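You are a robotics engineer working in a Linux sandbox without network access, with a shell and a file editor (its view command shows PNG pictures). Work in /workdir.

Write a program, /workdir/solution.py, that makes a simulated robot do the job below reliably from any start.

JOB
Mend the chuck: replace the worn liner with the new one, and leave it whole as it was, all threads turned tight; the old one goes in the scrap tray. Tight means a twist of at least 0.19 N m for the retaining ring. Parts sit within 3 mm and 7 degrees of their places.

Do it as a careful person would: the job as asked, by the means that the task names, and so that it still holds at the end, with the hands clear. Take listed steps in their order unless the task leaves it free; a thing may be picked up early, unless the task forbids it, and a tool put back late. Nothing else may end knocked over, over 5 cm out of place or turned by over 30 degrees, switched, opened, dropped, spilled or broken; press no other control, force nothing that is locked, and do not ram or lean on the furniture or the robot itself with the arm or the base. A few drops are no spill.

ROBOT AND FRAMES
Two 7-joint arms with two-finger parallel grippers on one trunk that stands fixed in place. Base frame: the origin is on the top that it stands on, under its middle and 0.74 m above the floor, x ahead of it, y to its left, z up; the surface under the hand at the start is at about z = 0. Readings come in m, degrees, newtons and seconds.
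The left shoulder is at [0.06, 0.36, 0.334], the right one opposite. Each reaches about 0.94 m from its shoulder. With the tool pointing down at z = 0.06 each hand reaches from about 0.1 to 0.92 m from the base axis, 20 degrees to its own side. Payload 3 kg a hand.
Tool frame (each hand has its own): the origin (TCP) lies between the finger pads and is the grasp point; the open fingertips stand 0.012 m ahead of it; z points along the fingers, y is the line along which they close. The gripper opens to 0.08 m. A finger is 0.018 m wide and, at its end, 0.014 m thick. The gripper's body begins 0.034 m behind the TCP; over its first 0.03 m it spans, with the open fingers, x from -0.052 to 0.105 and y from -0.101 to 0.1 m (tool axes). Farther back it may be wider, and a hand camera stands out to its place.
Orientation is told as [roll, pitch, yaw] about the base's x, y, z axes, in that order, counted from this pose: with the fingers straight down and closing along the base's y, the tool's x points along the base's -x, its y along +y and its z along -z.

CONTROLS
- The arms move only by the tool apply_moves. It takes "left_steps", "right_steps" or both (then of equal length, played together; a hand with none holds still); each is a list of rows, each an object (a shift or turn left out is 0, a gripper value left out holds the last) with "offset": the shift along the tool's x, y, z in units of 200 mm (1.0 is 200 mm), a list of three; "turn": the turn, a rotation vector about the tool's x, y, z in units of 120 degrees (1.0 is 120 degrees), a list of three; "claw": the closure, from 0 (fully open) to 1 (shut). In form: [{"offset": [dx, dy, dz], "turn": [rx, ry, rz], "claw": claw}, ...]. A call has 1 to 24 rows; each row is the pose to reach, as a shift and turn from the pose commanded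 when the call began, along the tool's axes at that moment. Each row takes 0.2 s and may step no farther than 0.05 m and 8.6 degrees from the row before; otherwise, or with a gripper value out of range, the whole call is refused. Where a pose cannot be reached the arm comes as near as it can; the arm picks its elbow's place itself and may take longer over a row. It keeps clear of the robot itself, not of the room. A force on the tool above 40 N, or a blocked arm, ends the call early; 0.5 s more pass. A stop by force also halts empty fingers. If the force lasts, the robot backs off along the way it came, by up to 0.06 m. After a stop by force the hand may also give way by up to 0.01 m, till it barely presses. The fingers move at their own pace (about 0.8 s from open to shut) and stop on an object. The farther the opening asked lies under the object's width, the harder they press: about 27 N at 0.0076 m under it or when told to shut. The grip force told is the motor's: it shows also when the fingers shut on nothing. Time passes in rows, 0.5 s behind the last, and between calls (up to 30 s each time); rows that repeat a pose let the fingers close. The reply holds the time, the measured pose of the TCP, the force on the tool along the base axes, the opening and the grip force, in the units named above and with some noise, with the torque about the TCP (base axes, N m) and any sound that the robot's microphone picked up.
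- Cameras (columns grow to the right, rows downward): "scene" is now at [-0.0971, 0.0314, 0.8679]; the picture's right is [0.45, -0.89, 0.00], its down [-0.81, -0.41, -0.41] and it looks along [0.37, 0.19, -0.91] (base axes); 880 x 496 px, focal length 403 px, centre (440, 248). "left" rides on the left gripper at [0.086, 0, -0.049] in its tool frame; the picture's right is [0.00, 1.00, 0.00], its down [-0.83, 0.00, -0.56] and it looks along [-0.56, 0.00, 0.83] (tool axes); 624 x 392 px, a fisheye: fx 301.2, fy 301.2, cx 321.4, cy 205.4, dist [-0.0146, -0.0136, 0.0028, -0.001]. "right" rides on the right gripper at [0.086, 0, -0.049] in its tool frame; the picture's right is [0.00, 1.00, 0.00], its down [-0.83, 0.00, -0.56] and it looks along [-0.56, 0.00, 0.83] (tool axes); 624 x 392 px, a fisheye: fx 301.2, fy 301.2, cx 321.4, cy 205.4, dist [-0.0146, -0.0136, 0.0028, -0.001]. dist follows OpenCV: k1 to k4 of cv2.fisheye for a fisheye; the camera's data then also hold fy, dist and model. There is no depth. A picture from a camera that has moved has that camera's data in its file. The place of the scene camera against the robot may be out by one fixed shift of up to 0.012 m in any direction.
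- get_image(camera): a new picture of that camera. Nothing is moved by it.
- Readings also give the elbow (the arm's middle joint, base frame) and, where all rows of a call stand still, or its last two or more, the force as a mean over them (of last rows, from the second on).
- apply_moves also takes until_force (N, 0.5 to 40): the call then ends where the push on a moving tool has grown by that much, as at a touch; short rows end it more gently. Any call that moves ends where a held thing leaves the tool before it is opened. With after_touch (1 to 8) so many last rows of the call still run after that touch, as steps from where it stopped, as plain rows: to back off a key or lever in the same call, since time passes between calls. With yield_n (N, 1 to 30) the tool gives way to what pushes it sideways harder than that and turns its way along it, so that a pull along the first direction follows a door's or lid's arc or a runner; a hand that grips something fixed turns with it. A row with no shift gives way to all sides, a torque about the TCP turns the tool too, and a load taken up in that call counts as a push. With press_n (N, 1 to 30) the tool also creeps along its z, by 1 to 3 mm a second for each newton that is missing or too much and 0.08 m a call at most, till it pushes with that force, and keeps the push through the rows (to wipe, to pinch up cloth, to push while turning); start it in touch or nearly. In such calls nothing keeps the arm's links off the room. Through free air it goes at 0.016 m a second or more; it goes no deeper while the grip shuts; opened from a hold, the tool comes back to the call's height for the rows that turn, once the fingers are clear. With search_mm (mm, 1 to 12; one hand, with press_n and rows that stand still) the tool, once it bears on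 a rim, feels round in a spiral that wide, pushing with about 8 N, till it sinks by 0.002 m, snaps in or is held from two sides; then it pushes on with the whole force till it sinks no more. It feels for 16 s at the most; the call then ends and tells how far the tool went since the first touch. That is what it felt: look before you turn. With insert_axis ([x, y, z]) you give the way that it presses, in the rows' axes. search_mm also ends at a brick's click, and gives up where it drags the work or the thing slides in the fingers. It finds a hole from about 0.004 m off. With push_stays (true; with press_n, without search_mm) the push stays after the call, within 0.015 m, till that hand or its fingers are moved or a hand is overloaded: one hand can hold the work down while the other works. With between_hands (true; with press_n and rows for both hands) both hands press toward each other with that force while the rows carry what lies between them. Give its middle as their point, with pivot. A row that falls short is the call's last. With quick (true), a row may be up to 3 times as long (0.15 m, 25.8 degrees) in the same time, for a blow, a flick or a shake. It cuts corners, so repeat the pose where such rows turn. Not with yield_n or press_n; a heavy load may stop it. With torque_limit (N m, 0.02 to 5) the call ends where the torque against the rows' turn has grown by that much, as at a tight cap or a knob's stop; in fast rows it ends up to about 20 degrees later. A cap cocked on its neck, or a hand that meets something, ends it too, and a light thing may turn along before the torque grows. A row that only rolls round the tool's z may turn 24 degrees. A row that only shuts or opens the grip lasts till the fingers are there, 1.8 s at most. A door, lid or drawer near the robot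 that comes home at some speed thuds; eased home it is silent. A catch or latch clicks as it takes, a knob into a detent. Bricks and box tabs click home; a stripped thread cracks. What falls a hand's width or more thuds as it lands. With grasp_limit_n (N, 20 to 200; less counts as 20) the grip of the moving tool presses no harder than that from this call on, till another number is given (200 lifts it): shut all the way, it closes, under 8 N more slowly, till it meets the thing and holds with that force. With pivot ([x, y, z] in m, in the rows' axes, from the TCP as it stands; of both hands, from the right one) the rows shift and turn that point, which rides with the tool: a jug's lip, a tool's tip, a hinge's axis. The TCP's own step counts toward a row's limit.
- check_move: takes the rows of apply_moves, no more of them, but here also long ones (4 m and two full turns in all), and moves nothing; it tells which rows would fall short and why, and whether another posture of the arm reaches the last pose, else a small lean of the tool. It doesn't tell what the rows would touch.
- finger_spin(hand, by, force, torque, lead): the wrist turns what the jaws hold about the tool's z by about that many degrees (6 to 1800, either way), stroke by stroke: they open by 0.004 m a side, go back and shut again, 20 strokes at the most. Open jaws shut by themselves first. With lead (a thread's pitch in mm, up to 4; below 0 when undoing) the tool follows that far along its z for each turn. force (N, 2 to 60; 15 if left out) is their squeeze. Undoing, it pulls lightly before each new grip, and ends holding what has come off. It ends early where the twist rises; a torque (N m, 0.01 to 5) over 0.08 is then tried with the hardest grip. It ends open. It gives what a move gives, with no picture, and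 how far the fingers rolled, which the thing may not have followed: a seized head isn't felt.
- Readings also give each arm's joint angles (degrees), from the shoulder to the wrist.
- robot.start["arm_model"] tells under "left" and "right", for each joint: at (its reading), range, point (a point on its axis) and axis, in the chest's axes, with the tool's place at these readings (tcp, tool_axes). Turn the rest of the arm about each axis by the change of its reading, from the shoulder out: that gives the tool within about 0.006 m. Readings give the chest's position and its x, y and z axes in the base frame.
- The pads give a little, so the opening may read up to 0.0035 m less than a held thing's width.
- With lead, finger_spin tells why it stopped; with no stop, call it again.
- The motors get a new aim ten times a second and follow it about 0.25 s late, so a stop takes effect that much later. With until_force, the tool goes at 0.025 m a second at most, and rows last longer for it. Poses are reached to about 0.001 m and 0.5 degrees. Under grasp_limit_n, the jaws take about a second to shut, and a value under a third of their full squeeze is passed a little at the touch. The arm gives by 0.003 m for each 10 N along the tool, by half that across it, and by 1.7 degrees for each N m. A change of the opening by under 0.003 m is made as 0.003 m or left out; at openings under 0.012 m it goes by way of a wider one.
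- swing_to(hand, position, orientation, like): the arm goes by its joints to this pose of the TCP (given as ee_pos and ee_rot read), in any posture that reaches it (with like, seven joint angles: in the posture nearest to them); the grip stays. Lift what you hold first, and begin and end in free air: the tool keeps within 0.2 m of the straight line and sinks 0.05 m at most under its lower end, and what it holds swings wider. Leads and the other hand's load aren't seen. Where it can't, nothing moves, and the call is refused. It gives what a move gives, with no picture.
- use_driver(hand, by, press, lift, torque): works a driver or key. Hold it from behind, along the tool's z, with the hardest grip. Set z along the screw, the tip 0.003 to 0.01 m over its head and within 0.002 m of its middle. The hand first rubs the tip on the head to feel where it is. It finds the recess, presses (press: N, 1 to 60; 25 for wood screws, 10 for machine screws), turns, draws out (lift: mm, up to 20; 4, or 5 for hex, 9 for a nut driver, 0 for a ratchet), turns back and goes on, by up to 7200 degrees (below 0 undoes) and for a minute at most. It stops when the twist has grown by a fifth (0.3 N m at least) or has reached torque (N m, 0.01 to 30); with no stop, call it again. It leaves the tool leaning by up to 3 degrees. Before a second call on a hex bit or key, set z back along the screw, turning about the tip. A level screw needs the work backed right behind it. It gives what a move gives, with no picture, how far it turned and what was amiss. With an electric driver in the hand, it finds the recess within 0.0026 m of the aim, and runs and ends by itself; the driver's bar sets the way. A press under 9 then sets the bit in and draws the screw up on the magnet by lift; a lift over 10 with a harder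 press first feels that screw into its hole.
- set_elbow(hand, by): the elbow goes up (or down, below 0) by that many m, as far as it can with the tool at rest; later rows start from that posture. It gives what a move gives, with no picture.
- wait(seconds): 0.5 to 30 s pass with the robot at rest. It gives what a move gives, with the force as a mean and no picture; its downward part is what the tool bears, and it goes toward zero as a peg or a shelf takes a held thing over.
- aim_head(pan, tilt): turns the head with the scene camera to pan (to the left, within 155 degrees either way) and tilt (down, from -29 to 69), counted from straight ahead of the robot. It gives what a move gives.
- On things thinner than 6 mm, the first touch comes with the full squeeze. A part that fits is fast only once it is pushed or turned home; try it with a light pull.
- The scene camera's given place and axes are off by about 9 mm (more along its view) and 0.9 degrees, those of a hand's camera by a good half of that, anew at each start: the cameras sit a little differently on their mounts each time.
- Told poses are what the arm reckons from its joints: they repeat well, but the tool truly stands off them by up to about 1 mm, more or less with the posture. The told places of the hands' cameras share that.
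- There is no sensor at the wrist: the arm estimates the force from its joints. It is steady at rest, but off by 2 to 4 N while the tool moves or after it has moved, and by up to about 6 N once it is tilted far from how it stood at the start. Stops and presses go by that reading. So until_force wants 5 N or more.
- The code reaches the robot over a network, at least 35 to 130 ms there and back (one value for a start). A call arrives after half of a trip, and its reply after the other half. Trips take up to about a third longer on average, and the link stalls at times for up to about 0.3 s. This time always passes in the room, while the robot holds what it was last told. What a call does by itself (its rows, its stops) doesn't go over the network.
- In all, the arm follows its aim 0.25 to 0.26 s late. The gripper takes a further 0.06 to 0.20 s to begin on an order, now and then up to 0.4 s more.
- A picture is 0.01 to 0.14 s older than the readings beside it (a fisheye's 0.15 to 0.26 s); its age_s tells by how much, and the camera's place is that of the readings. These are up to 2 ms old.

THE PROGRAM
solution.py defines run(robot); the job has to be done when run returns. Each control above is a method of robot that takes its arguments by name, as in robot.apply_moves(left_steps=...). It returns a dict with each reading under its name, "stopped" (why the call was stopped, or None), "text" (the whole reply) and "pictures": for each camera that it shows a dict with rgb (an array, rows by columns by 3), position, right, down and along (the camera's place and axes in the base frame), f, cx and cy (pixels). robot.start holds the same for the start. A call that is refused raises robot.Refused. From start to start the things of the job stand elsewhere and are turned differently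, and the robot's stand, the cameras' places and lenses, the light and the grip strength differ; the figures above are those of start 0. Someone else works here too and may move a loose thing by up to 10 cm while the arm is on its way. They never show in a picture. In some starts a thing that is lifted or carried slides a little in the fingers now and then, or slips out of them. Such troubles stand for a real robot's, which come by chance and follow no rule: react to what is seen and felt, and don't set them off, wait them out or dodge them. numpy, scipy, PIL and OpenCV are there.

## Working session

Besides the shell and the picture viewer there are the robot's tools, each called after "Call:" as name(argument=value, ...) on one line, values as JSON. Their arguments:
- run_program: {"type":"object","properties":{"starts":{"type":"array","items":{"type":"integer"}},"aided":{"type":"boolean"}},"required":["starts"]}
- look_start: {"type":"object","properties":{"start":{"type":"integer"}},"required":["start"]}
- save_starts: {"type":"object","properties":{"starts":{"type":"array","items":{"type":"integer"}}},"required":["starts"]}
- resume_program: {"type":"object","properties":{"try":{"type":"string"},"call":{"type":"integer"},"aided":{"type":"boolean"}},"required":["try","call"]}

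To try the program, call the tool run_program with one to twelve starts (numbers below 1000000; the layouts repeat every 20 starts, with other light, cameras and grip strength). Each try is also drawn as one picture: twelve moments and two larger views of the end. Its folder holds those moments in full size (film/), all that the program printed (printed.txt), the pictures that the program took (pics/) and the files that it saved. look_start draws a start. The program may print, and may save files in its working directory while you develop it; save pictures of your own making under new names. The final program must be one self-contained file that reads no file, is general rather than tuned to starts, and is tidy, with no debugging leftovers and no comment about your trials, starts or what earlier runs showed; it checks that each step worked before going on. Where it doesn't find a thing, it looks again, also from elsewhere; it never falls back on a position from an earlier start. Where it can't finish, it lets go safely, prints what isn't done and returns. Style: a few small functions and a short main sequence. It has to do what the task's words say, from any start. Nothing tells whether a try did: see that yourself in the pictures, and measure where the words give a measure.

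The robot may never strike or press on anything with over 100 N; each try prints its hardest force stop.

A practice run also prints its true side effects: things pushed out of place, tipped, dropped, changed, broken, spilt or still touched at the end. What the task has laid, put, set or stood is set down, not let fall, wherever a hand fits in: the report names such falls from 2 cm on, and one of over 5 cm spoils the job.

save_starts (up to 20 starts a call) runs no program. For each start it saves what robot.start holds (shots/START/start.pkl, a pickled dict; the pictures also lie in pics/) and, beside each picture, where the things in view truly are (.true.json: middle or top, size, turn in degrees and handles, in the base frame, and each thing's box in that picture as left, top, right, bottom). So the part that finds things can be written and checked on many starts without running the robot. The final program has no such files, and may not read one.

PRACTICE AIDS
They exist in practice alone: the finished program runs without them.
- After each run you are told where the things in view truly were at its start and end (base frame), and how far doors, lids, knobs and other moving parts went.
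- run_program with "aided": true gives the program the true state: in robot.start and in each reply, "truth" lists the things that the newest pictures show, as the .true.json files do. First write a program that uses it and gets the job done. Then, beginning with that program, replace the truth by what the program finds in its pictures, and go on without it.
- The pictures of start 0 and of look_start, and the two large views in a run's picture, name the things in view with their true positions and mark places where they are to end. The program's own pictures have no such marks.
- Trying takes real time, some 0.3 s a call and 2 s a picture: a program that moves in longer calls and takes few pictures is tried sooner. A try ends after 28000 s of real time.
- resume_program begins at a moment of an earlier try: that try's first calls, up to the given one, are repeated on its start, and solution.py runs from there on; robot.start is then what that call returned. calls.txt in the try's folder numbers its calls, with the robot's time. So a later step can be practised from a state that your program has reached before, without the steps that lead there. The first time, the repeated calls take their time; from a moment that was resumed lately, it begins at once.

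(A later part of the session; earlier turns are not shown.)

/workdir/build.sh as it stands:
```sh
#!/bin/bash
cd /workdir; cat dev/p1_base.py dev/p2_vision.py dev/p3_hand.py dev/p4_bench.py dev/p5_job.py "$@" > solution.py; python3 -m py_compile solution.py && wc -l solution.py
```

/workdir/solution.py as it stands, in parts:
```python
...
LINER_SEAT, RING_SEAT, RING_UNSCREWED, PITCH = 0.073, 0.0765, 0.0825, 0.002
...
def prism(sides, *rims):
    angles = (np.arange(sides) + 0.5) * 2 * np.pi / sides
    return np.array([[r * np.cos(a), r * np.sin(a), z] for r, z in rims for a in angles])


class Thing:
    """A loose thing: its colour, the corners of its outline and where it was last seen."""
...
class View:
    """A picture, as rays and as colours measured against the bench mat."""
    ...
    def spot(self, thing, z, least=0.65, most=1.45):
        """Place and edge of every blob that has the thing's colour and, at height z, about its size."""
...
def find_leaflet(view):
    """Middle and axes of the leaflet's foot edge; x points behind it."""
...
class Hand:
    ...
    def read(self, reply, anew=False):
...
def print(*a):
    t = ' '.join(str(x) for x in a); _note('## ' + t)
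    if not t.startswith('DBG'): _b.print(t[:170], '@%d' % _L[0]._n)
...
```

```bash
cd /workdir; cat dev/p3_hand.py
```

```text
class Hand:
    """One arm. aim is the pose last commanded, load the part held with its pose in the tool's frame."""

    def __init__(self, robot, side):
        self.robot, self.side = robot, side
        self.sign = 1 if side == "right" else -1
        self.shoulder = np.array(robot.start["arm_model"][side]["point"][0])
        self.mount, self.chuck, self.load, self.parked = np.zeros(6), None, None, False
        self.read(robot.start, anew=True)

    def read(self, reply, anew=False):
        self.p = np.array(reply[self.side + "_ee_pos"])
        self.R = turn("xyz", reply[self.side + "_ee_rot"]) @ DOWN
        self.opening, self.joints = reply[self.side + "_opening"], reply[self.side + "_joint angles"]
        stopped = reply["stopped"] or ("out of reach" if "out of reach" in reply["text"] else "")
        if stopped or anew:
            self.aim = self.p, self.R
        if self.load and (self.opening < 0.012 or "left the tool" in stopped):
            part, self.load = self.load[0], None
            part.p = at(self.p, part.half[2])
            raise Trouble(f"the {part.name} slipped out of the fingers")
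        return stopped

    def send(self, rows, **options):
        return self.read(self.robot.apply_moves(**{self.side + "_steps": rows}, **options), "press_n" in options)

    def view(self):
        return View(self.robot.get_image(camera=self.side)["pictures"][self.side], self.mount)

    def room(self, *places):
        """The arm works badly when it is folded up near its own shoulder."""
        return min(apart(place, self.shoulder) for place in places)

    def easy_yaw(self, p):
        """The yaw at which the wrist is in the middle of its range."""
        x, y = (p - self.shoulder)[:2]
        return np.degrees(np.arctan2(y, x)) + 45 * self.sign

    def handy(self, p, yaws):
        """Those yaws that the wrist can take at p, the nearest first."""
        easy = self.easy_yaw(p)
        now = wrap(yaw_of(self.R) - self.easy_yaw(self.p))
        offsets = [offset for offset in wrap(np.array(yaws) - easy) if abs(offset) < 150]
        return [easy + offset for offset in sorted(offsets, key=lambda o: abs(o - now) + 0.6 * abs(o))]

    def shape(self, opening, loaded=False):
        """Points of fingers, body, camera and wrist in the tool's frame."""
        inner = opening / 2
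        finger = np.vstack([block((-0.009, 0.009), (inner, inner + 0.014), (-0.012, 0.012)),
                            block((-0.012, 0.012), (inner, inner + 0.028), (-0.037, -0.012))])
        points = [finger, finger * [1, -1, 1], block((-0.026, 0.026), (-0.102, 0.102), (-0.06, -0.034)),
                  block((-0.053, 0.108), (-0.017, 0.017), (-0.087, -0.046)),
                  prism(24, (0.045, -0.1), (0.06, -0.18), (0.06, -0.25))]
        return np.vstack(points + ([self.load_corners()] if loaded and self.load else []))

    def load_corners(self):
        part, offset, axes = self.load
        return offset + part.corners @ axes.T

    def line(self, start, goal, step=0.03):
        """Poses from start to goal, rolling the way round that the wrist allows."""
        yaw0, yaw1 = (self.easy_yaw(p) + wrap(yaw_of(R) - self.easy_yaw(p)) for p, R in (start, goal))
        lean = turn("z", -yaw0) @ start[1]
        change = Rotation.from_matrix(lean.T @ turn("z", -yaw1) @ goal[1]).as_rotvec()
        angle = abs(yaw1 - yaw0) + np.degrees(np.linalg.norm(change))
        count = int(max(np.linalg.norm(goal[0] - start[0]) / step, angle / 8)) + 1
        return [(start[0] + (goal[0] - start[0]) * t,
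                 turn("z", yaw0 + (yaw1 - yaw0) * t) @ lean @ Rotation.from_rotvec(change * t).as_matrix())
                for t in np.arange(1, count + 1) / count]

    def rows(self, poses):
        p0, R0 = self.aim
        rows, last = [], np.zeros(3)
        for p, R in poses:
            short = Rotation.from_matrix(R0.T @ R).as_rotvec(degrees=True)
            long = short * (1 - 360 / max(np.linalg.norm(short), 1e-6))
            last = min(short, long, key=lambda way: np.linalg.norm(way - last))
            rows.append({"offset": list(R0.T @ (p - p0) / 0.2), "turn": list(last / 120)})
        return rows

    def wrist_bend(self, p, R):
        """Roughly how many degrees the fingers are bent in from the forearm's line. Past zero the wrist flips."""
        r = self.room(p)
        return 100 * max(r, 0.4) + 120 * p[2] - 33 - 78 * R[:2, 2] @ (p - self.shoulder)[:2] / r

    def reaches(self, poses):
        if min(self.wrist_bend(*pose) for pose in poses) < min(0, self.wrist_bend(*self.aim) - 2):
            return False
        rows = self.rows(poses)[::-1][::len(poses) // 24 + 1][::-1]
        return "fall short" not in " ".join(self.robot.check_move(**{self.side + "_steps": rows}))

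    def follow(self, poses, **options):
        for k in range(0, len(poses), 20):
            rows = self.rows(poses[k:k + 20])
            self.aim = poses[k:k + 20][-1]
            stopped = self.send(rows, **options)
            if stopped:
                return stopped
        return ""

    def go(self, poses):
        stopped = self.follow(poses)
        if stopped:
            raise Trouble(f"the {self.side} hand was held up: {stopped}")

    def move(self, p, R):
        self.go(self.line(self.aim, (p, R)))

    def swing(self, p, R):
        """Go there by the joints, to the posture that has the elbow on top."""
        easy = self.easy_yaw(p)
        like = [self.sign * easy - 45, 0, 0, 130, 0, 60, self.sign * wrap(easy - yaw_of(R)) - 45]
        angles = Rotation.from_matrix(R @ DOWN).as_euler("xyz", degrees=True)
        if self.read(self.robot.swing_to(hand=self.side, position=list(p), orientation=list(angles), like=like), True):
            raise Trouble(f"the {self.side} arm was held up")

    def untwist(self):
        """Rise and straighten an arm that is wrung, before its elbow swings out. Tells whether it was."""
        twisted = (abs(self.joints[2]) > 60 or abs(self.joints[4]) > 100) and not self.load
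        if twisted:
            self.move(self.aim[0] + 0.1 * UP, self.aim[1])
            self.swing(*self.aim)
        return twisted

    def settle(self):
        """Take up most of what the arm stands off its aim."""
        p, R = self.aim
        self.aim = p + 0.7 * (self.p - p), R
        self.move(p, R)

    def slide(self, z, force):
        """Go straight up or down to z, or until something resists. Tells the height reached."""
        p, R = self.aim
        if "row's line" in self.follow(self.line(self.aim, (at(p, z), R), 0.003), until_force=force):
            self.aim = at(p, self.p[2]), R
        return self.p[2]

    def undo(self, degrees):
        """Roll anticlockwise, rising with the thread."""
        rise = PITCH * degrees / 360
        self.aim = self.aim[0] + rise * UP, turn("z", degrees) @ self.aim[1]
        return self.send([{"offset": [0, 0, -rise * t / 0.2], "turn": [0, 0, -degrees * t / 120]}
                          for t in np.arange(1, 13) / 12])

    def jaws(self, opening):
        self.load = None
        self.send([{"claw": 1 - opening / 0.08}])

    def grip(self, part):
        self.jaws(0)
        if not 0.015 < self.opening < part.span:
            raise Trouble(f"the fingers missed the {part.name}")
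        self.load = part, self.R.T @ (part.p - self.p) * [1, 0, 1], self.R.T @ part.R

    def pick(self, part, p, R):
        self.move(at(p, self.aim[0][2]), R)
        if self.slide(p[2], 9) > p[2] + 0.003:
            raise Trouble(f"the fingers met something on their way to the {part.name}")
        self.grip(part)
        self.lift()

    def lift(self):
        z = self.p[2]
        if self.slide(z + 0.02, 15) < z + 0.012:
            raise Trouble(f"the {self.load[0].name} is stuck")

    def release(self):
        part, offset, axes = self.load
        part.p, part.R = self.p + self.R @ offset, self.R @ axes
        self.jaws(part.span)
```

```bash
cd /workdir; cat dev/p4_bench.py dev/p5_job.py
```

```text
class Bench:
    """What stands where, and the ways of looking at, fetching and setting down things."""

    def __init__(self, robot):
        self.robot = robot
        self.hands = Hand(robot, "left"), Hand(robot, "right")
        liner = prism(6, (0.0196, -0.013), (0.0196, 0.013))
        self.ring = Thing("ring", "gold", prism(32, (0.028, -0.0145), (0.028, 0.013), (0.0265, 0.0145)))
        self.new, self.worn = Thing("new liner", "red", liner), Thing("worn liner", "brown", liner)
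        self.tray = Thing("scrap tray", "yellow", prism(4, (1.31, -1), (1.414, 1)) * TRAY_HALF)
        self.things = self.ring, self.new, self.worn, self.tray
        self.chuck = self.leaflet = self.socket_yaw = self.fitter = None
        self.scene_shift, self.failed_grasps, self.awkward_spots = np.zeros(3), [], []

    def on_chuck(self, part):
        return apart(part.p, self.chuck) < 0.02

    def in_tray(self, p, margin=0.0):
        return (np.abs((p - self.tray.p) @ self.tray.R)[..., :2] < TRAY_HALF[:2] - margin).all(-1)

    def behind_leaflet(self, p, margin=0.0):
        behind, along, _ = ((p - self.leaflet[0]) @ self.leaflet[1]).T
        return np.where(np.abs(along) < LEAFLET_HALF + margin, behind + margin, -1)

    def ground(self, points, margin, but=None):
        """Height of whatever stands under these points, all grown sideways by the margin."""
        tops = [np.clip(LEAFLET_SLOPE * self.behind_leaflet(points, margin + 0.005), 0, LEAFLET_TOP)]
        tops.append(NECK_TOP * (apart(points, self.chuck) < NECK_RADIUS + margin))
        behind, beside = (points - self.chuck).T[0], np.abs(points - self.chuck).T[1]
        tops += [height * (np.abs(behind) < x + margin) * (beside < y + margin) for x, y, height in BASE_AND_TABS]
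        tops += [height * (behind > x - margin) * (beside > y - margin) for x, y, height in WALLS_AND_BINS]
        for thing in self.things:
            if thing is self.tray and thing.p is not None:
                inside = self.in_tray(points, TRAY_WALL + margin)
                tops.append(np.where(inside, TRAY_FLOOR, 2 * TRAY_HALF[2] * self.in_tray(points, -margin)))
            elif thing is not but and thing.p is not None:
                outline = thing.outline()
                tops.append(outline[:, 2].max() * (apart(points, thing.p) < apart(outline, thing.p).max() + margin))
        return np.max(tops, 0)

    def lowest(self, p, R, shape, margin, but=None, floor=0.0):
        """The least height over p at which a tool of this shape and with these axes is above everything."""
        points = shape @ R.T
        return np.max(np.maximum(self.ground(p + points, margin, but), floor) - points[:, 2])

    def clear_height(self, hand, p, R):
        shape, held = hand.shape(hand.opening, loaded=True), hand.load and hand.load[0]
        return self.lowest(p, R, shape, 0.015, held, floor=0.03) + 0.011

    def route(self, hand, p, R):
        """A way to (p, R) that passes just over what is in between, so that nothing could fall far."""
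        track = [hand.aim] + hand.line((at(hand.aim[0], 0), hand.aim[1]), (at(p, 0), R), 0.018)
        heights = maximum_filter1d([self.clear_height(hand, *pose) for pose in track], 3)
        stops = [(at(q, max(z, min(p[2], hand.aim[0][2]))), axes) for (q, axes), z in zip(track, heights)]
        stops = [hand.aim, *stops, (p, R)]
        return [pose for a, b in zip(stops, stops[1:]) for pose in hand.line(a, b)]

    def travel(self, hand, p, R):
        p = at(p, max(p[2], self.clear_height(hand, p, R)))
        hand.untwist()
        hand.go(self.route(hand, p, R))
        if hand.untwist():
            hand.move(p, R)

    def best_hand(self, *places):
        return max(self.hands, key=lambda hand: (bool(hand.load), hand.room(*places)))

    def gate(self, hand):
        """The pose, high over the chuck, by which a hand comes and goes."""
        p = at(self.chuck + [0.03, 0.05 * hand.sign, 0], 0.33)
        return p, tool(hand.easy_yaw(p))

    def park(self, hand):
        """Rise clear of the bench and wait high up, ahead of the shoulder."""
        if not hand.parked:
            if self.chuck is None:
                hand.move(at(hand.aim[0], 0.5), hand.aim[1])
            else:
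                self.travel(hand, *self.gate(hand))
            hand.swing(hand.shoulder + [0.42, 0, 0.52], tool(0))
            hand.parked = True

    def use(self, hand):
        """Bring this hand over the bench, and the other one out of its way."""
        for other in self.hands:
            if other is not hand:
                self.park(other)
        if hand.parked:
            hand.parked = False
            hand.swing(*self.gate(hand))
        return hand

    def overview(self, pan=0):
        """Place things roughly with the scene camera."""
        for hand in self.hands:
            self.park(hand)
        self.robot.aim_head(pan=pan, tilt=66)
        view = View(self.robot.get_image(camera="scene")["pictures"]["scene"])
        if self.chuck is None:
            self.leaflet = find_leaflet(view)
        for thing in self.things if self.chuck is not None else (self.ring, self.new, self.tray):
            z = RING_SEAT if self.chuck is None and thing is self.ring else thing.half[2]
            for p, edge in view.spot(thing, z):
                if self.on_bench(p + self.scene_shift):
                    thing.p = p + self.scene_shift
                    thing.R = self.poses(view, thing, p, edge)[0][2] if thing is self.tray else np.eye(3)

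    def on_bench(self, p):
        return -0.05 < p[0] < 0.72 and abs(p[1]) < 0.62 and self.behind_leaflet(p) < 0.005

    def poses(self, view, thing, p, edge, chuck=None):
        """Fit the ways in which the thing may rest at p, or on the chuck. Gives (score, p, R), the best first."""
        yaws = {self.ring: [0], self.tray: [0, 45, 90, 135]}.get(thing, [0, 30])
        floor = TRAY_FLOOR * (thing is not self.tray and self.tray.p is not None and self.in_tray(p))
        starts, leeway, sunk = [(at(p, floor + thing.half[2]), turn("z", yaw)) for yaw in yaws], ON_BENCH, -1
        if chuck is not None:
            starts, leeway = [(at(chuck, p[2]), R) for _, R in starts], ON_CHUCK
            sunk = -1 if thing is self.ring else NECK_TOP
        elif thing is not self.tray:
            starts += [(at(p, floor + thing.half[0]), turn("yz", [90, yaw])) for yaw in (0, 45, 90, 135)]
        fits = [fit([(view, edge)], thing.corners, *start, leeway, sunk)[:3] for start in starts]
        fits.sort(key=lambda result: -result[0])
        if fits[0][0] < 0.4 and thing is not self.tray:
            score, p, R, _ = fit([(view, edge)], thing.corners, *fits[0][1:], ASKEW, sunk)
            fits.append((score - 0.15, p, R))
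        return sorted(fits, key=lambda result: -result[0])

    def look(self, hand, thing, view, within=1.0):
        """Find the thing in a picture of this hand's camera. Tells how far off it was, or None."""
        fits = [self.poses(view, thing, p, edge)[0] for p, edge in view.spot(thing, thing.half[2], most=1.6)
                if self.on_bench(p) and apart(p, hand.p) < within]
        if thing is not self.tray:
            fits += [self.poses(view, thing, p, edge, hand.chuck)[0] for p, edge in view.spot(thing, 0.082)
                     if apart(p, hand.chuck) < 0.025]
        score, p, R = max(fits, key=lambda result: result[0], default=(0, None, None))
        if score < (0.2 if thing is self.tray else 0.33):
            return None
        side = flange_side(view, p, R) or R[:, 2] @ thing.R[:, 2] if thing is self.ring else R[2, 2]
        if side < 0:
            R = R @ turn("x", 180)
        moved = 1.0 if thing.p is None else np.linalg.norm(p - thing.p)
        thing.p, thing.R = p, R
        return moved

    def glance(self, hand):
        """Follow the loose things round a loaded hand. Tells whether one has been moved."""
        view = hand.view()
        moves = {thing: self.look(hand, thing, view, 0.12) for thing in self.things
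                 if thing is not hand.load[0] and (thing.p is None or not self.on_chuck(thing))}
        if self.tray.p is not None and self.in_tray(hand.p) and moves[self.tray] is None:
            self.locate(self.tray)
            return True
        return any(moved and moved > 0.012 for moved in moves.values())

    def hover(self, hand, place, twist=0):
        """Bring the camera over a place, or as near to it as the arm can. Tells whether it got there."""
        z = 0.15 if apart(place, self.chuck) < 0.02 else 0.12
        for share in (0, 0.3, 0.6, 1):
            p = at(place + share * (self.chuck - place), z)
            R = tool(hand.easy_yaw(p) + twist)
            p[2] = max(z, self.clear_height(hand, p, R))
            if hand.room(p) > 0.27 and hand.reaches(self.route(hand, p, R)):
                self.travel(hand, p, R)
                return True
        return False

    def locate(self, thing, *goals):
        """Find the thing afresh: where it was, then where the scene camera shows it, then all round the chuck."""
        around = [self.chuck + [dx, dy, 0] for dx, dy in ((-0.1, -0.15), (0.05, -0.2), (0.05, 0.2), (-0.1, 0.15))]
        for place, twist in [(None, 0), (None, 130), (None, -130)] + [(p, t) for p in around for t in (-90, 90)]:
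            if twist == -130:
                self.overview()
            place = thing.p if place is None else place
            if place is not None:
                hand = self.use(self.best_hand(place, *goals))
                if self.hover(hand, place, twist) and self.look(hand, thing, hand.view()) is not None:
                    return
        raise Trouble(f"the {thing.name} is nowhere to be seen")

    def survey(self, hand, part, calibrate=False):
        """Measure a part on the chuck from three sides."""
        sightings = []
        for twist in (-110, 0, 110):
            if self.hover(hand, self.chuck, twist):
                view = hand.view()
                seen = [(apart(p, self.chuck), edge) for p, edge in view.spot(part, part.p[2])]
                sightings += [(view, edge) for off, edge in sorted(seen, key=lambda s: s[0])[:1] if off < 0.05]
        if len(sightings) < 2:
            raise Trouble(f"the {part.name} is not to be seen on the chuck")
        leeway = [0.02, 0.02, 1e-6 if calibrate else 0.01, 1e-6, 1e-6, 1]
        sunk = -1 if part is self.ring else NECK_TOP
        start = at(self.chuck, part.p[2])
        score, p, R, mount = max((fit(sightings, part.corners, start, turn("z", yaw), leeway, sunk, calibrate)
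                                  for yaw in (0, 30)), key=lambda result: result[0])
        if score < 0.28:
            raise Trouble(f"the {part.name} does not sit straight on the chuck")
        part.p, part.R = p, R
        if calibrate:
            hand.mount, hand.chuck = mount, at(p, 0)

    def grasp_for(self, hand, part, ways):
        """The first of these (yaws, tilt, tilt to set down with) that leaves room round the part and is in reach."""
        lift = 0.010 if part is not self.ring and part.lean() < 30 else 0.003
        shape, spent = hand.shape(part.span), [R for who, p, R in self.failed_grasps
                                               if who is hand and apart(p, part.p) < 0.005]
        for margin, (yaws, tilt, final) in product((0.015, 0.008, 0.003, 0.0), ways):
            for more, yaw in product((0, 0.004, 0.008), hand.handy(part.p, yaws)):
                R = tool(yaw, tilt)
                over_bore = (part.half[0] - 0.009) * (R[:, 1] @ part.R[:, 2]) ** 2
                p = part.p + at(-0.008 * R[:, 2], lift + over_bore + more)
                if all(np.linalg.norm(R - other) > 0.3 for other in spent) \
                        and self.lowest(p, R, shape, margin, part) < p[2] - 0.0025:
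                    if hand.reaches(self.route(hand, p, R)):
                        return hand, p, R, final
                    spent.append(R)
        return None

    def plan(self, part, goal, upright):
        """Hand, grasp and the tilt to set the part down with; that is None if it can go straight to the goal."""
        lean, around = part.lean(), np.arange(0, 360, 10)
        if 30 < lean < 150:
            yaws = np.degrees(np.arctan2(part.R[1, 2], part.R[0, 2])) + np.array([180, 0])
        else:
            yaws = around if part is self.ring else yaw_of(part.R) + np.arange(30, 390, 60)
        hand = self.best_hand(part.p, goal)
        if not (upright and (lean > 5 or self.on_chuck(part))) and hand.room(part.p, goal) > 0.3:
            grasp = self.grasp_for(self.use(hand), part, [(yaws, 0, None)])
            if grasp:
                return grasp
        from_top = yaws[:1] if part is self.ring and lean < 150 else yaws
        steepest = 57 if part is self.ring else 49
        tips = [(from_top, tilt, min(tilt + lean - 15, steepest)) for tilt in (-28, -14, 0)]
        shifts = [(choice, tilt, tilt) for choice in (yaws, around) for tilt in (0, -16, -32, 20, 40)]
        for ways in (tips, shifts) if upright and lean > 45 else (shifts,):
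            for hand in sorted(self.hands, key=lambda hand: -hand.room(part.p)):
                self.hover(self.use(hand), self.chuck)
                grasp = self.grasp_for(hand, part, ways)
                if grasp:
                    return grasp
        self.failed_grasps = []
        raise Trouble(f"neither hand can get at the {part.name}")

    def take(self, hand, part, p, R):
        """Go over the grasp, look again and, if the part is still there, pick it up. Tells whether it was."""
        place, axes = part.p, part.R
        self.failed_grasps.append((hand, place, R))
        hand.jaws(part.span)
        self.travel(hand, p + 0.055 * UP, R)
        hand.settle()
        moved = 0 if part is self.worn and self.on_chuck(part) else self.look(hand, part, hand.view())
        if moved is None:
            self.locate(part)
        elif moved < 0.005 and abs(part.R[:, 2] @ axes[:, 2]) > 0.97:
            if part is self.new and part.lean() < 5:
                R = turn("z", (yaw_of(part.R) - yaw_of(axes) + 30) % 60 - 30) @ R
            hand.pick(part, p + part.p - place, R)
            self.failed_grasps = []
        return bool(hand.load)

    def fetch(self, part, goal, upright=True):
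        """Pick the part up for the goal. If it has tumbled or stands awkwardly, stand it on a better spot first."""
        for _ in range(12):
            hand, p, R, tilt = self.plan(part, goal, upright)
            if self.take(hand, part, p, R):
                if tilt is None:
                    return hand
                self.awkward_spots.append(part.p)
                self.put(hand, lambda: self.free_spots(hand), tilt)
                self.locate(part, goal)
        raise Trouble(f"the {part.name} will not come to rest where it can be taken")

    def free_spots(self, hand):
        """Open places on the mat: near, roomy, and handy for this hand and the one that works the chuck."""
        grid = block((0.16, 0.46), (-0.26, 0.26), (0, 0), step=0.025)[::2]
        cramped = sum(self.ground(grid, margin, hand.load[0]) > height for margin, height in
                      ((0.05, 0), (0.06, 0), (0.07, 0), (0.08, 0.05), (0.095, 0.05), (0.11, 0.05)))
        folded = sum(np.maximum(0, least - apart(grid, arm.shoulder)) for arm, least in
                     ((hand, 0.42), (self.fitter, 0.42), (self.hands[0], 0.3), (self.hands[1], 0.3)))
        awkward = sum(apart(grid, spot) < 0.06 for spot in self.awkward_spots)
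        cost = apart(grid, hand.p) + 0.1 * cramped + 3 * folded + 0.15 * awkward
        return [spot for spot in grid[np.argsort(cost)] if self.ground(spot, 0.042, hand.load[0]) == 0][:25]

    def landing(self, hand, spots, tilt):
        """The tool's pose for setting the load down. A part that will lie is turned so that it is easy to tip up."""
        part, offset, axes = hand.load
        for margin, spot in product((0.015, 0.005), spots):
            choices = [tool(yaw, tilt) for yaw in hand.handy(spot, np.arange(0, 360, 30))]
            easy = tool(hand.easy_yaw(spot) + 30 * hand.sign)[:, 0]
            for R in sorted(choices, key=lambda R: -round(0.7 * easy @ R @ axes[:, 2])):
                p = at(spot - R @ offset, spot[2] - (hand.load_corners() @ R[2]).min())
                if self.lowest(p, R, hand.shape(part.span), margin, part) < p[2] - 0.002 \
                        and hand.reaches(self.route(hand, p, R)):
                    return p, R
        raise Trouble(f"there is no place to set the {part.name} down")

    def put(self, hand, spots, tilt=0):
        """Set the load down by touch on the first of spots() that is, on a last look, still right."""
        for _ in range(4):
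            self.travel(hand, *self.landing(hand, spots(), tilt))
            if not self.glance(hand):
                break
        p, R = self.landing(hand, spots(), tilt)
        self.travel(hand, p, R)
        if hand.slide(p[2] - 0.004, 5) > p[2] + 0.012 and hand.slide(p[2] - 0.004, 7) > p[2] + 0.012:
            raise Trouble(f"something is under the {hand.load[0].name}")
        hand.release()

    def seat(self, hand, yaws, entered):
        """Lower the load onto the chuck and feel for the way in, until its middle is below entered."""
        part, offset, _ = hand.load
        R = tool(hand.handy(self.chuck, yaws)[0])
        self.travel(hand, hand.chuck - R @ offset, R)
        hand.settle()
        depth = entered + offset[2]
        if hand.slide(depth - 0.012, 5) > depth:
            hand.send([{}] * 2, press_n=6, search_mm=3)
        if hand.p[2] > depth + 0.002:
            raise Trouble(f"the {part.name} does not go onto the chuck")
        hand.release()

    def let_go(self):
        """Set down whatever is held, and open the fingers."""
        for hand in self.hands:
            if hand.load and self.attempt(hand.lift):
                self.attempt(self.put, hand, lambda: self.free_spots(hand))
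            if hand.load:
                self.attempt(hand.slide, 0.015, 5)
            if not hand.parked:
                hand.jaws(0.078)

    def attempt(self, step, *arguments):
        try:
            step(*arguments)
        except (Trouble, self.robot.Refused, ArithmeticError, RuntimeError, ValueError) as why:
            print(f"{step.__name__}: {why}")
            return False
        return True


def survey_bench(bench):
    """Find everything with the scene camera, then measure the chuck and each hand's camera on the ring."""
    for pan in (0, 20, -20):
        if bench.chuck is None and bench.attempt(bench.overview, pan) and bench.ring.p is not None:
            bench.chuck = at(bench.ring.p, 0)
    if bench.chuck is None:
        raise Trouble("the chuck is not in sight")
    for hand in sorted(bench.hands, key=lambda hand: hand.room(bench.chuck)):
        if hand.chuck is None:
            bench.survey(bench.use(hand), bench.ring, calibrate=True)
            shift = hand.chuck - bench.chuck
            for thing in (bench.new, bench.tray):
                thing.p = None if thing.p is None else thing.p + shift
            bench.leaflet = bench.leaflet[0] + shift, bench.leaflet[1]
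            bench.chuck, bench.scene_shift = hand.chuck, bench.scene_shift + shift
    bench.fitter, bench.worn.p = bench.best_hand(bench.chuck), at(bench.chuck, LINER_SEAT)


def unscrew(bench, ring):
    """Turn the ring back by half turns, then little by little, until a light pull lifts it. Gives the hand."""
    hand = bench.use(bench.fitter)
    strokes = [180] * (6 if ring.p[2] < RING_SEAT + 0.003 else 0) + [15, 15, 30, 60, 120, 180, 180]
    ring.p = at(hand.chuck, np.clip(ring.p[2], RING_SEAT, RING_UNSCREWED))
    start = tool(hand.easy_yaw(bench.chuck) - 90)
    hand.jaws(ring.span)
    bench.travel(hand, ring.p, start)
    hand.settle()
    for degrees in strokes:
        hand.move(ring.p + 0.003 * UP, start)
        hand.grip(ring)
        hand.undo(degrees)
        z = hand.p[2]
        if hand.slide(z + 0.025, 10) > z + 0.0025 and hand.slide(z + 0.025, 18) > z + 0.012:
            return hand
        hand.slide(z, 5)
        hand.release()
        ring.p = at(hand.chuck, min(ring.p[2], RING_UNSCREWED))
    raise Trouble("the ring does not come off")


def take_ring_off(bench):
    """If the ring is on the chuck, screwed on or loose, take it off and stand it on the mat."""
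    ring = bench.ring
    bench.locate(ring, bench.chuck)
    if bench.on_chuck(ring):
        loose = ring.p[2] > RING_UNSCREWED + 0.004
        hand = bench.fetch(ring, bench.chuck, upright=False) if loose else unscrew(bench, ring)
        bench.put(hand, lambda: bench.free_spots(hand))
        bench.locate(ring, bench.chuck)


def scrap_worn_liner(bench):
    """Note how the hexagon lies in the socket, then move the worn liner to the tray."""
    worn, tray = bench.worn, bench.tray
    if bench.socket_yaw is None:
        bench.survey(bench.use(bench.fitter), worn)
        bench.socket_yaw = yaw_of(worn.R)
    else:
        bench.locate(worn)
    if tray.p is None or bench.in_tray(worn.p):
        bench.locate(tray)
    if not bench.in_tray(worn.p, TRAY_WALL):
        hand = bench.fetch(worn, tray.p, upright=False)
        bench.put(hand, lambda: [at(tray.p, TRAY_FLOOR)])
        bench.locate(tray)
        bench.locate(worn)
    if not bench.in_tray(worn.p, TRAY_WALL):
        raise Trouble("the worn liner lies outside the tray")


def fit_new_liner(bench):
    new = bench.new
    bench.locate(new, bench.chuck)
    bench.seat(bench.fetch(new, bench.chuck), bench.socket_yaw + np.arange(30, 390, 60), LINER_SEAT + 0.008)
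    bench.survey(bench.use(bench.fitter), new)
    if new.p[2] > LINER_SEAT + 0.002:
        raise Trouble("the new liner is not down in its socket")


def screw_ring_on(bench):
    ring = bench.ring
    take_ring_off(bench)
    hand = bench.fetch(ring, bench.chuck)
    bench.seat(hand, [hand.easy_yaw(bench.chuck)], RING_UNSCREWED + 0.003)
    hand = bench.use(bench.fitter)
    hand.jaws(ring.span)
    hand.move(at(hand.chuck, hand.aim[0][2]), tool(hand.easy_yaw(bench.chuck)))
    hand.move(at(hand.chuck, RING_UNSCREWED + 0.003), hand.aim[1])
    tight = 0
    for _ in range(5):
        reply = bench.robot.finger_spin(hand=hand.side, by=1300, lead=PITCH * 1000, torque=TWIST, force=25)
        tight = tight + 1 if "twist" in hand.read(reply, anew=True) else 0
        if tight == 2:
            break
    hand.jaws(ring.span)
    ring.p = at(hand.chuck, RING_SEAT)
    bench.survey(hand, ring)
    if tight < 2 or ring.p[2] > RING_SEAT + 0.0015:
        raise Trouble("the ring did not go down tight")


def run(robot):
    bench = Bench(robot)
    steps = [survey_bench, take_ring_off, scrap_worn_liner, fit_new_liner, screw_ring_on]
    failures = 0
    while steps and failures < 6:
        if bench.attempt(steps[0], bench):
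            steps, failures = steps[1:], 0
        else:
            failures += 1
            bench.attempt(bench.let_go)
    for hand in bench.hands:
        bench.attempt(bench.park, hand)
    print("not done: " + ", ".join(step.__name__ for step in steps) if steps else "the chuck is mended")
```

```bash
cd /workdir; cat dev/logger.py dev/drops.py dev/tr.py dev/reg.py; python3 dev/tr.py 036_start144 0 30 | cut -c1-220; ls runs/036_start144
```

```text
# ---- dev logger
import pickle as _pk, json as _js
_run = run
class _Log:
    def __init__(s, robot):
        s._r = robot; s._f = open('log.txt', 'w'); s.start = robot.start; s.Refused = robot.Refused; s._n = 0; s._k = 0; s._last = robot.start
    def __getattr__(s, name):
        f = getattr(s._r, name)
        def call(**kw):
            r = f(**kw); s._n += 1
            side = 'left' if ('left_steps' in kw or kw.get('hand') == 'left') else 'right'
            rows = kw.get(side + '_steps'); o = {k: v for k, v in kw.items() if not k.endswith('_steps') and k not in ('position', 'orientation', 'like', 'hand', 'camera')}
            line = '%d %s %s %s' % (s._n, name[:5], side[0], o or '')
            if rows: line += ' n%d d%s w%s %s' % (len(rows), np.round(np.array(rows[-1].get('offset', [0] * 3)) * 200, 1), np.round(np.array(rows[-1].get('turn', [0] * 3)) * 120), 'claw %.2f' % rows[-1]['claw'] if 'claw' in rows[-1] else '')
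            if side + '_ee_pos' in r:
                s._last = r
                line += ' | t%.0f %s %s op %.4f F%s q%s' % (r['t'], r[side + '_ee_pos'], r[side + '_ee_rot'], r[side + '_opening'], np.round(r[side + '_ft_force']).astype(int), np.round(r[side + '_joint angles']).astype(int))
            if name == 'get_image':
                s._k += 1
                pic = dict(r['pictures'][kw['camera']])
                _pk.dump(dict(mount={h.side: h.mount for h in _B[0].hands}, pic=pic, cam=kw['camera'], truth=r.get('truth'), last={k: v for k, v in s._last.items() if k not in ('pictures', 'text', 'truth')}), open('shot%03d.pkl' % s._n, 'wb'))
                if r.get('truth'): line += ' ' + ' '.join('%s%s y%s t%s' % (x['name'][:3], x['centre'], x['yaw'], x['tilt']) for x in r['truth'] if x['name'] in ('new liner', 'worn liner', 'retaining ring'))
            else:
                line += ' ' + ' / '.join(l.replace('the force on the tool', 'F').replace('stopped in row', 'STOP').split('; the commanded')[0][:130] for l in r['text'].split('\n') if not l.startswith(('left_', 'right_', 'chest', 'head', 't:')) and 'joints allow' not in l and 'stops so far' not in l)
            s._f.write(line + '\n'); s._f.flush()
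            return r
        return call
def run(robot):
    _run(_Log(robot))
import builtins as _b
_look, _survey, _attempt = Bench.look, Bench.survey, Bench.attempt
_L = []; _B = []; _bi = Bench.__init__
def _bin(s, robot): _bi(s, robot); _B.append(s)
Bench.__init__ = _bin
def _note(t): _L[0]._f.write(t + '\n')
def print(*a):
    t = ' '.join(str(x) for x in a); _note('## ' + t)
    if not t.startswith('DBG'): _b.print(t[:170], '@%d' % _L[0]._n)
def _desc(t): return '%s %s yaw%.1f lean%.0f' % (t.name, np.round(t.p, 4), yaw_of(t.R), t.lean())
def _lk(s, hand, thing, view, *a):
    m = _look(s, hand, thing, view, *a); _note('   LOOK ' + (thing.name + ' none' if m is None else _desc(thing) + ' moved %.1f' % (m * 1000))); return m
def _sv(s, hand, part, calibrate=False):
    _survey(s, hand, part, calibrate); _note('   SURVEY ' + _desc(part))
Bench.look, Bench.survey = _lk, _sv
def run(robot):
    _L.append(_Log(robot)); _run(_L[0])

# ---- dev: drop parts on purpose while they are carried near the chuck
_go, _init = Hand.go, Bench.__init__
_S = {}
def _in(s, robot):
    _init(s, robot); _S['b'] = s
    _S['rng'] = np.random.default_rng(int(abs(robot.start['left_ee_pos'][0] * 1e4) + robot.start['pictures']['scene']['rgb'].astype(int).sum() % 1000))
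    _S['left'] = {'ring': 2, 'new liner': 1, 'worn liner': 1}
Bench.__init__ = _in
def _dropgo(s, poses):
    b, rng = _S['b'], _S['rng']
    near = [k for k, (p, R) in enumerate(poses) if s.load and p[2] > 0.085 and apart(p, b.chuck) < 0.06]
    if len(near) > 1 and len(poses) > 4 and _S['left'][s.load[0].name] > 0 and rng.random() < 0.75:
        part = s.load[0]; _S['left'][part.name] -= 1
        k = max(0, int(rng.choice(near)) - 1)
        if k > 12: _go(s, poses[:k - 6]); poses = poses[k - 6:]; k = 6
        poses = poses[:k + 3]; rows = s.rows(poses)
        for r in rows[k:]: r['claw'] = 0.0
        s.aim, s.load = poses[-1], None
        s.send(rows)
        part.p = at(s.p, part.half[2])
        raise Trouble('DROP ' + part.name)
    _go(s, poses)
Hand.go = _dropgo
import sys,re
d,a,b=sys.argv[1],int(sys.argv[2]),int(sys.argv[3]); only=len(sys.argv)>4
n=0; chk=[]
for l in open('runs/'+d+'/log.txt'):
    l=l.rstrip(); m=re.match(r'(\d+) (\w+) ([lr])',l)
    if m: n=int(m[1])
    if not a<=n<=b: continue
    if m and m[2]=='check':
        chk.append('ok' if 'every row' in l else 'x'); continue
    if chk and not only: print('   chk',len(chk),chk[-1])
    chk=[]
    if m and m[2]=='get_i':
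        print(n,'PIC',re.sub(r'\.0\b','',' '.join(re.findall(r'(?:new|wor|ret)\[[^\]]*\] y\S+ t\S+',l))).replace(', ',','))
    elif m:
        k=re.search(r'(\{[^}]*\})?.*?(claw \S+)? \| t\S+ (\[[^\]]*\]) (\[[^\]]*\]) op (\S+) F(\[[^\]]*\]) q(\[[^\]]*\])(.*)',l[m.end():].strip())
        if k and (not only or k[8].strip() and 'as much' not in k[8]): print(n,m[2][:2],m[3],(k[1] or '').replace("'",''),k[2] or '',k[3].replace(', ',','),[round(x) for x in eval(k[4])],k[5][:5],re.sub(r'\s+',' ',k[6]),re.sub(r'\s+',' ',k[7]),k[8][:130])
    elif 'none' not in l or not only: print(l[:150])
# regression of Bench.look on logged shots: python3 dev/reg.py RUNGLOB
import sys; G=sys.argv[1]
exec(open('/workdir/dev/fake.py').read().split("if __name__")[0])
L=layouts(); KEY={'ring':'retaining ring','new':'new liner','worn':'worn liner','scrap':'scrap tray'}
def job(d):
    k=int(d.split('start')[1])%20; out=[]; b=make(L[k]); cal={}; side=None
    for l in open(d+'/log.txt').read().split('\n'):
        m=re.match(r'(\d+) get_i',l)
        if m: n=int(m[1]); s=None
        m=re.match(r'\s+LOOK (\w+)',l)
        if not m: continue
        if s is None: s=pickle.load(open(d+'/shot%03d.pkl'%n,'rb')); view=View(s['pic'],s['mount'][s['cam']])
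        t=dict(ring=b.ring,new=b.new,worn=b.worn,scrap=b.tray)[m[1]]; h=b.hands[s['cam']=='right']; h.p=np.array(s['last'][s['cam']+'_ee_pos'])
        T=[x for x in s['truth'] if x['name']==KEY[m[1]] and x.get('centre')]
        true=np.array((T[0] if T else L[k][KEY[m[1]]])['centre']); near=apart(true,h.p)<0.06
        if t is not b.tray and not T: near=False
        keep=t.p; r=b.look(h,t,view,0.12)
        e=None if r is None else np.linalg.norm(t.p-true)*1000
        if t is b.tray: t.p=keep
        lean=None if r is None or not T or t is b.tray else abs(t.lean()-T[0]['tilt']) if t is b.ring else abs(min(t.lean(),180-t.lean())-min(T[0]['tilt'],180-T[0]['tilt']))
        if near or e is not None: out.append((d.split('/')[-1],n,m[1],e,lean))
    return out
from multiprocessing import Pool
R=sum(Pool().map(job,sorted(glob.glob('runs/'+G))),[])
for name in KEY:
    e=[r[3] for r in R if r[2]==name and r[3] is not None]; print(name,len(e),np.percentile(e,[50,90,100]).round(1))
print([(r[0],r[1],r[2],r[3] and round(r[3]),r[4] and round(r[4])) for r in R if r[3] is None or r[3]>6 or (r[4] or 0)>20])
1 ap l   [0.6049,0.2429,0.5005] [0, 0, 0] 0.080 [ 0 0 -1] [ 8 0 4 94 0 86 12] 
3 ap r   [0.5879,-0.2661,0.4997] [0, 0, 0] 0.080 [-1 1 1] [ 5 -4 4 99 0 85 10] 
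5 ai r {pan: 0, tilt: 66}  [0.4798,-0.3603,0.5201] [0, 0, 0] 0.080 [0 0 0] [ 2 -24 -1 116 -1 88 0] 
6 PIC new[0.365,-0.089,0.013] y85 t0 ret[0.28,-0.04,0.077] y-90 t0 wor[0.28,-0.04,0.073] y-90 t0
   chk 1 ok
9 ap l   [0.5724,0.0841,0.2779] [0, 0, -73] 0.080 [ 1 -1 2] [ 26 9 2 115 0 56 -45]  STOP 4 (left hand): F passed its limit at 40 N (the readings are from after the stop)
## survey_bench: the left hand was held up: stopped in row 4 (left hand): the force on the tool passed its limit at 40 N (the readings are from after 
10 ap l  claw 0.03 [0.5724,0.0842,0.278] [0, 0, -73] 0.080 [ 1 -1 1] [ 26 9 2 115 0 56 -45] 
   chk 1 ok
12 ap l   [0.5766,0.0841,0.275] [2, 0, -73] 0.080 [ 0 0 -3] [ 26 9 2 116 -2 53 -43]  STOP 3 (left hand): F passed its limit at 43 N (the readings are from after the stop)
## survey_bench: the left hand was held up: stopped in row 3 (left hand): the force on the tool passed its limit at 43 N (the readings are from after 
13 ap l  claw 0.03 [0.5764,0.0837,0.276] [2, 0, -73] 0.080 [ 0 0 -2] [ 26 9 2 116 -2 53 -43] 
   chk 1 ok
15 ap l   [0.5759,0.0836,0.2303] [2, 0, -73] 0.080 [2 0 0] [ 26 12 2 119 -2 47 -43]  STOP 4 (left hand): F passed its limit at 40 N (the readings are from after the stop)
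## survey_bench: the left hand was held up: stopped in row 4 (left hand): the force on the tool passed its limit at 40 N (the readings are from after 
16 ap l  claw 0.03 [0.5758,0.0836,0.2303] [2, 0, -73] 0.080 [1 0 0] [ 26 12 2 119 -2 47 -43] 
   chk 1 ok
18 ap l   [0.5808,0.0823,0.2292] [4, -2, -73] 0.080 [ 1 -1 1] [ 26 12 2 120 -3 43 -42]  STOP 3 (left hand): F passed its limit at 43 N (the readings are from after the stop)
## survey_bench: the left hand was held up: stopped in row 3 (left hand): the force on the tool passed its limit at 43 N (the readings are from after 
19 ap l  claw 0.03 [0.581,0.0822,0.229] [4, -2, -73] 0.080 [1 0 2] [ 26 12 2 120 -3 44 -42] 
   chk 1 ok
21 ap l   [0.5855,0.0817,0.2281] [6, -3, -73] 0.080 [-3 2 0] [ 26 12 2 121 -5 41 -41]  STOP 3 (left hand): F passed its limit at 43 N (the readings are from after the stop)
## survey_bench: the left hand was held up: stopped in row 3 (left hand): the force on the tool passed its limit at 43 N (the readings are from after 
22 ap l  claw 0.03 [0.5853,0.0816,0.2282] [6, -3, -73] 0.080 [-2 2 0] [ 26 12 2 121 -5 41 -41] 
   chk 1 ok
24 ap l   [0.5908,0.081,0.2277] [9, -4, -73] 0.080 [1 1 4] [ 27 12 2 122 -7 37 -39]  STOP 3 (left hand): F passed its limit at 52 N (the readings are from after the stop)
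## survey_bench: the left hand was held up: stopped in row 3 (left hand): the force on the tool passed its limit at 52 N (the readings are from after 
25 ap l  claw 0.03 [0.5906,0.0809,0.2278] [9, -4, -73] 0.080 [1 1 4] [ 27 12 2 122 -7 38 -39] 
26 ap l   [0.5726,0.0851,0.329] [-1, 0, -73] 0.080 [ 0 0 -2] [ 24 6 4 111 0 63 -45] 
## not done: survey_bench, take_ring_off, scrap_worn_liner, fit_new_liner, screw_ring_on
calls.txt
film
film.png
log.txt
pics
printed.txt
shot006.pkl
solution.py
```

```bash
cd /workdir; ./build.sh; cat dev/fake.py | head -50; cat > /tmp/t144.py <<'E'
import pickle,sys
exec(open('/workdir/solution.py').read())
s=pickle.load(open('/workdir/runs/036_start144/shot006.pkl','rb'))
v=View(s['pic'])
print([ (x['name'],x.get('centre')) for x in s['truth']])
print(find_leaflet(v))
ring=Thing("ring", "gold", prism(32, (0.028, -0.0145), (0.028, 0.013), (0.0265, 0.0145)))
print([p for p,e in v.spot(ring,RING_SEAT)])
im=s['pic']['rgb'].copy()
m=im.copy(); m[v.colours['cream']]=(255,0,255); m[v.colours['gold']]=(0,255,0)
cv2.imwrite('/tmp/a.png',np.vstack([im,m])[...,::-1])
E
python3 /tmp/t144.py
```

```text
838 solution.py
# offline planner test: python3 dev/fake.py [n]
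import sys,glob,pickle,re,collections,time
for f in ('p1_base','p2_vision','p3_hand','p4_bench'): exec(open('/workdir/dev/%s.py'%f).read())
start=pickle.load(open(glob.glob('/workdir/shots/*/start.pkl')[0],'rb'))
class Robot:
    start=start; Refused=KeyError
    def check_move(s,**k): return {'ok':1}
def layouts():
    out={}
    for d in sorted(glob.glob('/workdir/runs/02[346]_start*')):
        k=int(d.split('start')[1])%20
        T={}
        for f in sorted(glob.glob(d+'/shot*.pkl'))[:5]:
            for t in pickle.load(open(f,'rb'))['truth'] or []:
                if t.get('centre'): T.setdefault(t['name'],t)
        if 'leaflet' in T and 'scrap tray' in T: out[k]=T
    return out
def make(T):
    b=Bench(Robot()); b.chuck=at(T['retaining ring']['centre'],0)
    R=turn('z',T['leaflet']['yaw']+90); b.leaflet=at(T['leaflet']['centre'],0)-0.0965*R[:,0],R
    b.tray.p=np.array(T['scrap tray']['centre']); b.tray.R=turn('z',T['scrap tray']['yaw'])
    b.new.p=np.array(T['new liner']['centre']); b.new.R=turn('z',T['new liner']['yaw'])
    b.fitter=b.best_hand(b.chuck)
    for h in b.hands:
        h.chuck=b.chuck; h.p=at(b.chuck,.15); h.R=tool(h.easy_yaw(h.p)); h.aim=h.p,h.R; h.opening=.06
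    b.use=lambda h:h; b.hover=lambda *a:True
    b.route=lambda h,p,R:[(p,R)]
    return b
Hand.reaches=lambda s,poses: s.wrist_bend(*poses[-1])>0 and s.room(poses[-1][0]-0.2*poses[-1][1][:,2])>0.27
def rest(part,R):
    z=R[:,2]; lean=np.degrees(np.arccos(np.clip(z[2],-1,1))); lim=np.degrees(np.arctan(part.half[0]/part.half[2]))
    az=np.degrees(np.arctan2(z[1],z[0]))
    if lean<lim: return turn('z',az),part.half[2]
    if lean>180-lim: return (turn('xz',[180,az]) if part.name=='ring' else turn('z',az)),part.half[2]
    return turn('yz',[90,az]),part.half[0]
def simulate(b,part):
    log=[]
    for n in range(12):
        try:
            h,p,R,tilt=b.plan(part,b.chuck,True)
            if tilt is None: return n,log
            h.p,h.R=p,R; h.aim=p,R; h.load=part,R.T@(part.p-p)*[1,0,1],R.T@part.R
            b.awkward_spots.append(part.p)
            q,S=b.landing(h,b.free_spots(h),tilt)
            part.R,z=rest(part,S@h.load[2]); part.p=at(q+S@h.load[1],z); h.load=None
            log.append('%s %.0f/%.0f->%.0f %s lean%.0f'%(h.side[0],yaw_of(R),np.degrees(np.arcsin(R[2,0])),tilt,np.round(part.p[:2],2),part.lean()))
        except Trouble as e: return str(e)[:12],log
    return 'loop',log
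if __name__=='__main__':
    L=layouts(); rng=np.random.default_rng(0); C=collections.defaultdict(collections.Counter)
[('new liner', [0.365, -0.089, 0.013]), ('retaining ring', [0.28, -0.04, 0.077]), ('worn liner', [0.28, -0.04, 0.073]), ('scrap tray', None)]
(array([ 0.62220297, -0.36896796,  0.        ]), array([[ 0.80901699, -0.58778525,  0.        ],
       [ 0.58778525,  0.80901699,  0.        ],
       [ 0.        ,  0.        ,  1.        ]]))
[array([ 0.29551395, -0.03496154,  0.0765    ]), array([ 0.49344041, -0.07123884,  0.0765    ]), array([0.54163742, 0.1343003 , 0.0765    ]), array([ 0.69820497, -0.12932607,  0.0765    ])]
```

View /tmp/a.png

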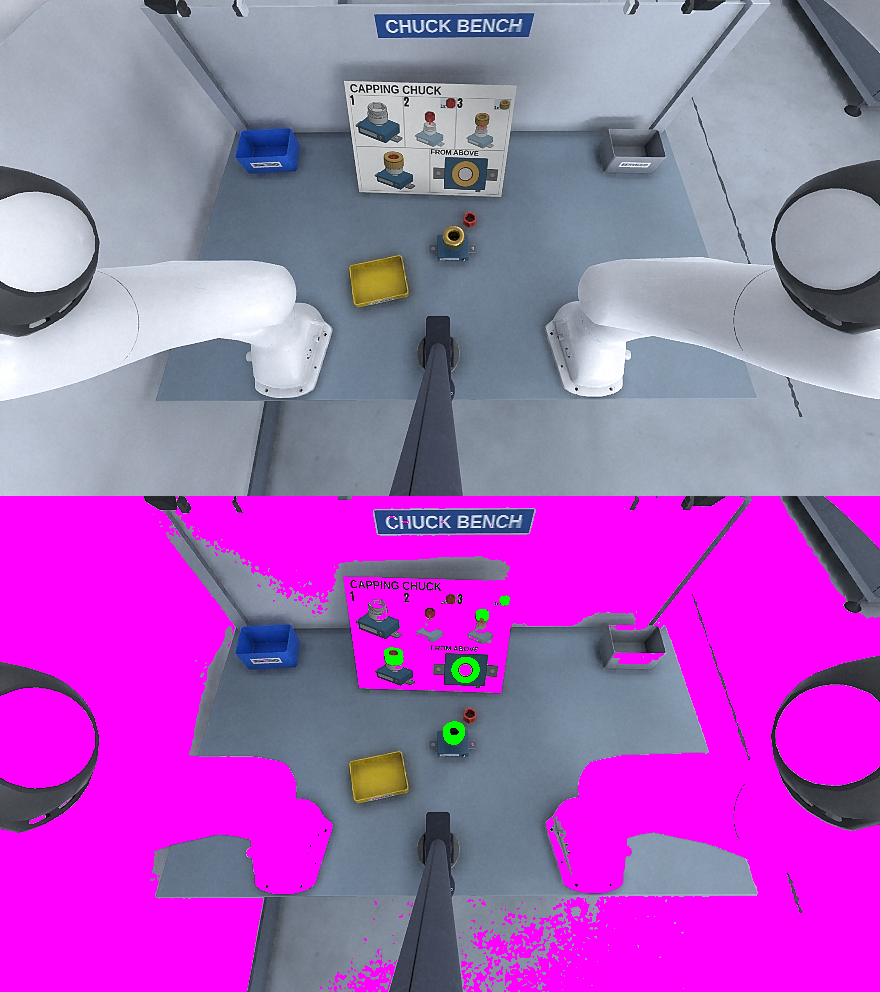

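```bash
cd /workdir; ls shots | tr '\n' ' '; cat > dev/scn.py <<'E'
import pickle,sys,glob
exec(open('/workdir/solution.py').read())
F={}
for f in sorted(glob.glob('/workdir/runs/*/shot006.pkl')):
    F[int(f.split('start')[1].split('/')[0])]=f
tiles=[]
for k,f in sorted(F.items()):
    s=pickle.load(open(f,'rb'))
    if s['cam']!='scene': continue
    im=cv2.resize(s['pic']['rgb'][40:340,200:680],(192,120),interpolation=cv2.INTER_AREA).copy()
    cv2.putText(im,str(k),(2,14),0,0.5,(255,0,0),1)
    tiles.append(im)
print(len(tiles))
while len(tiles)%8: tiles.append(tiles[0]*0)
cv2.imwrite('/tmp/a.png',np.vstack([np.hstack(tiles[i:i+8]) for i in range(0,len(tiles),8)])[...,::-1])
E
python3 dev/scn.py
```

```text
0 1 10 11 12 13 14 15 16 17 18 19 2 3 4 5 6 7 8 9 62
```

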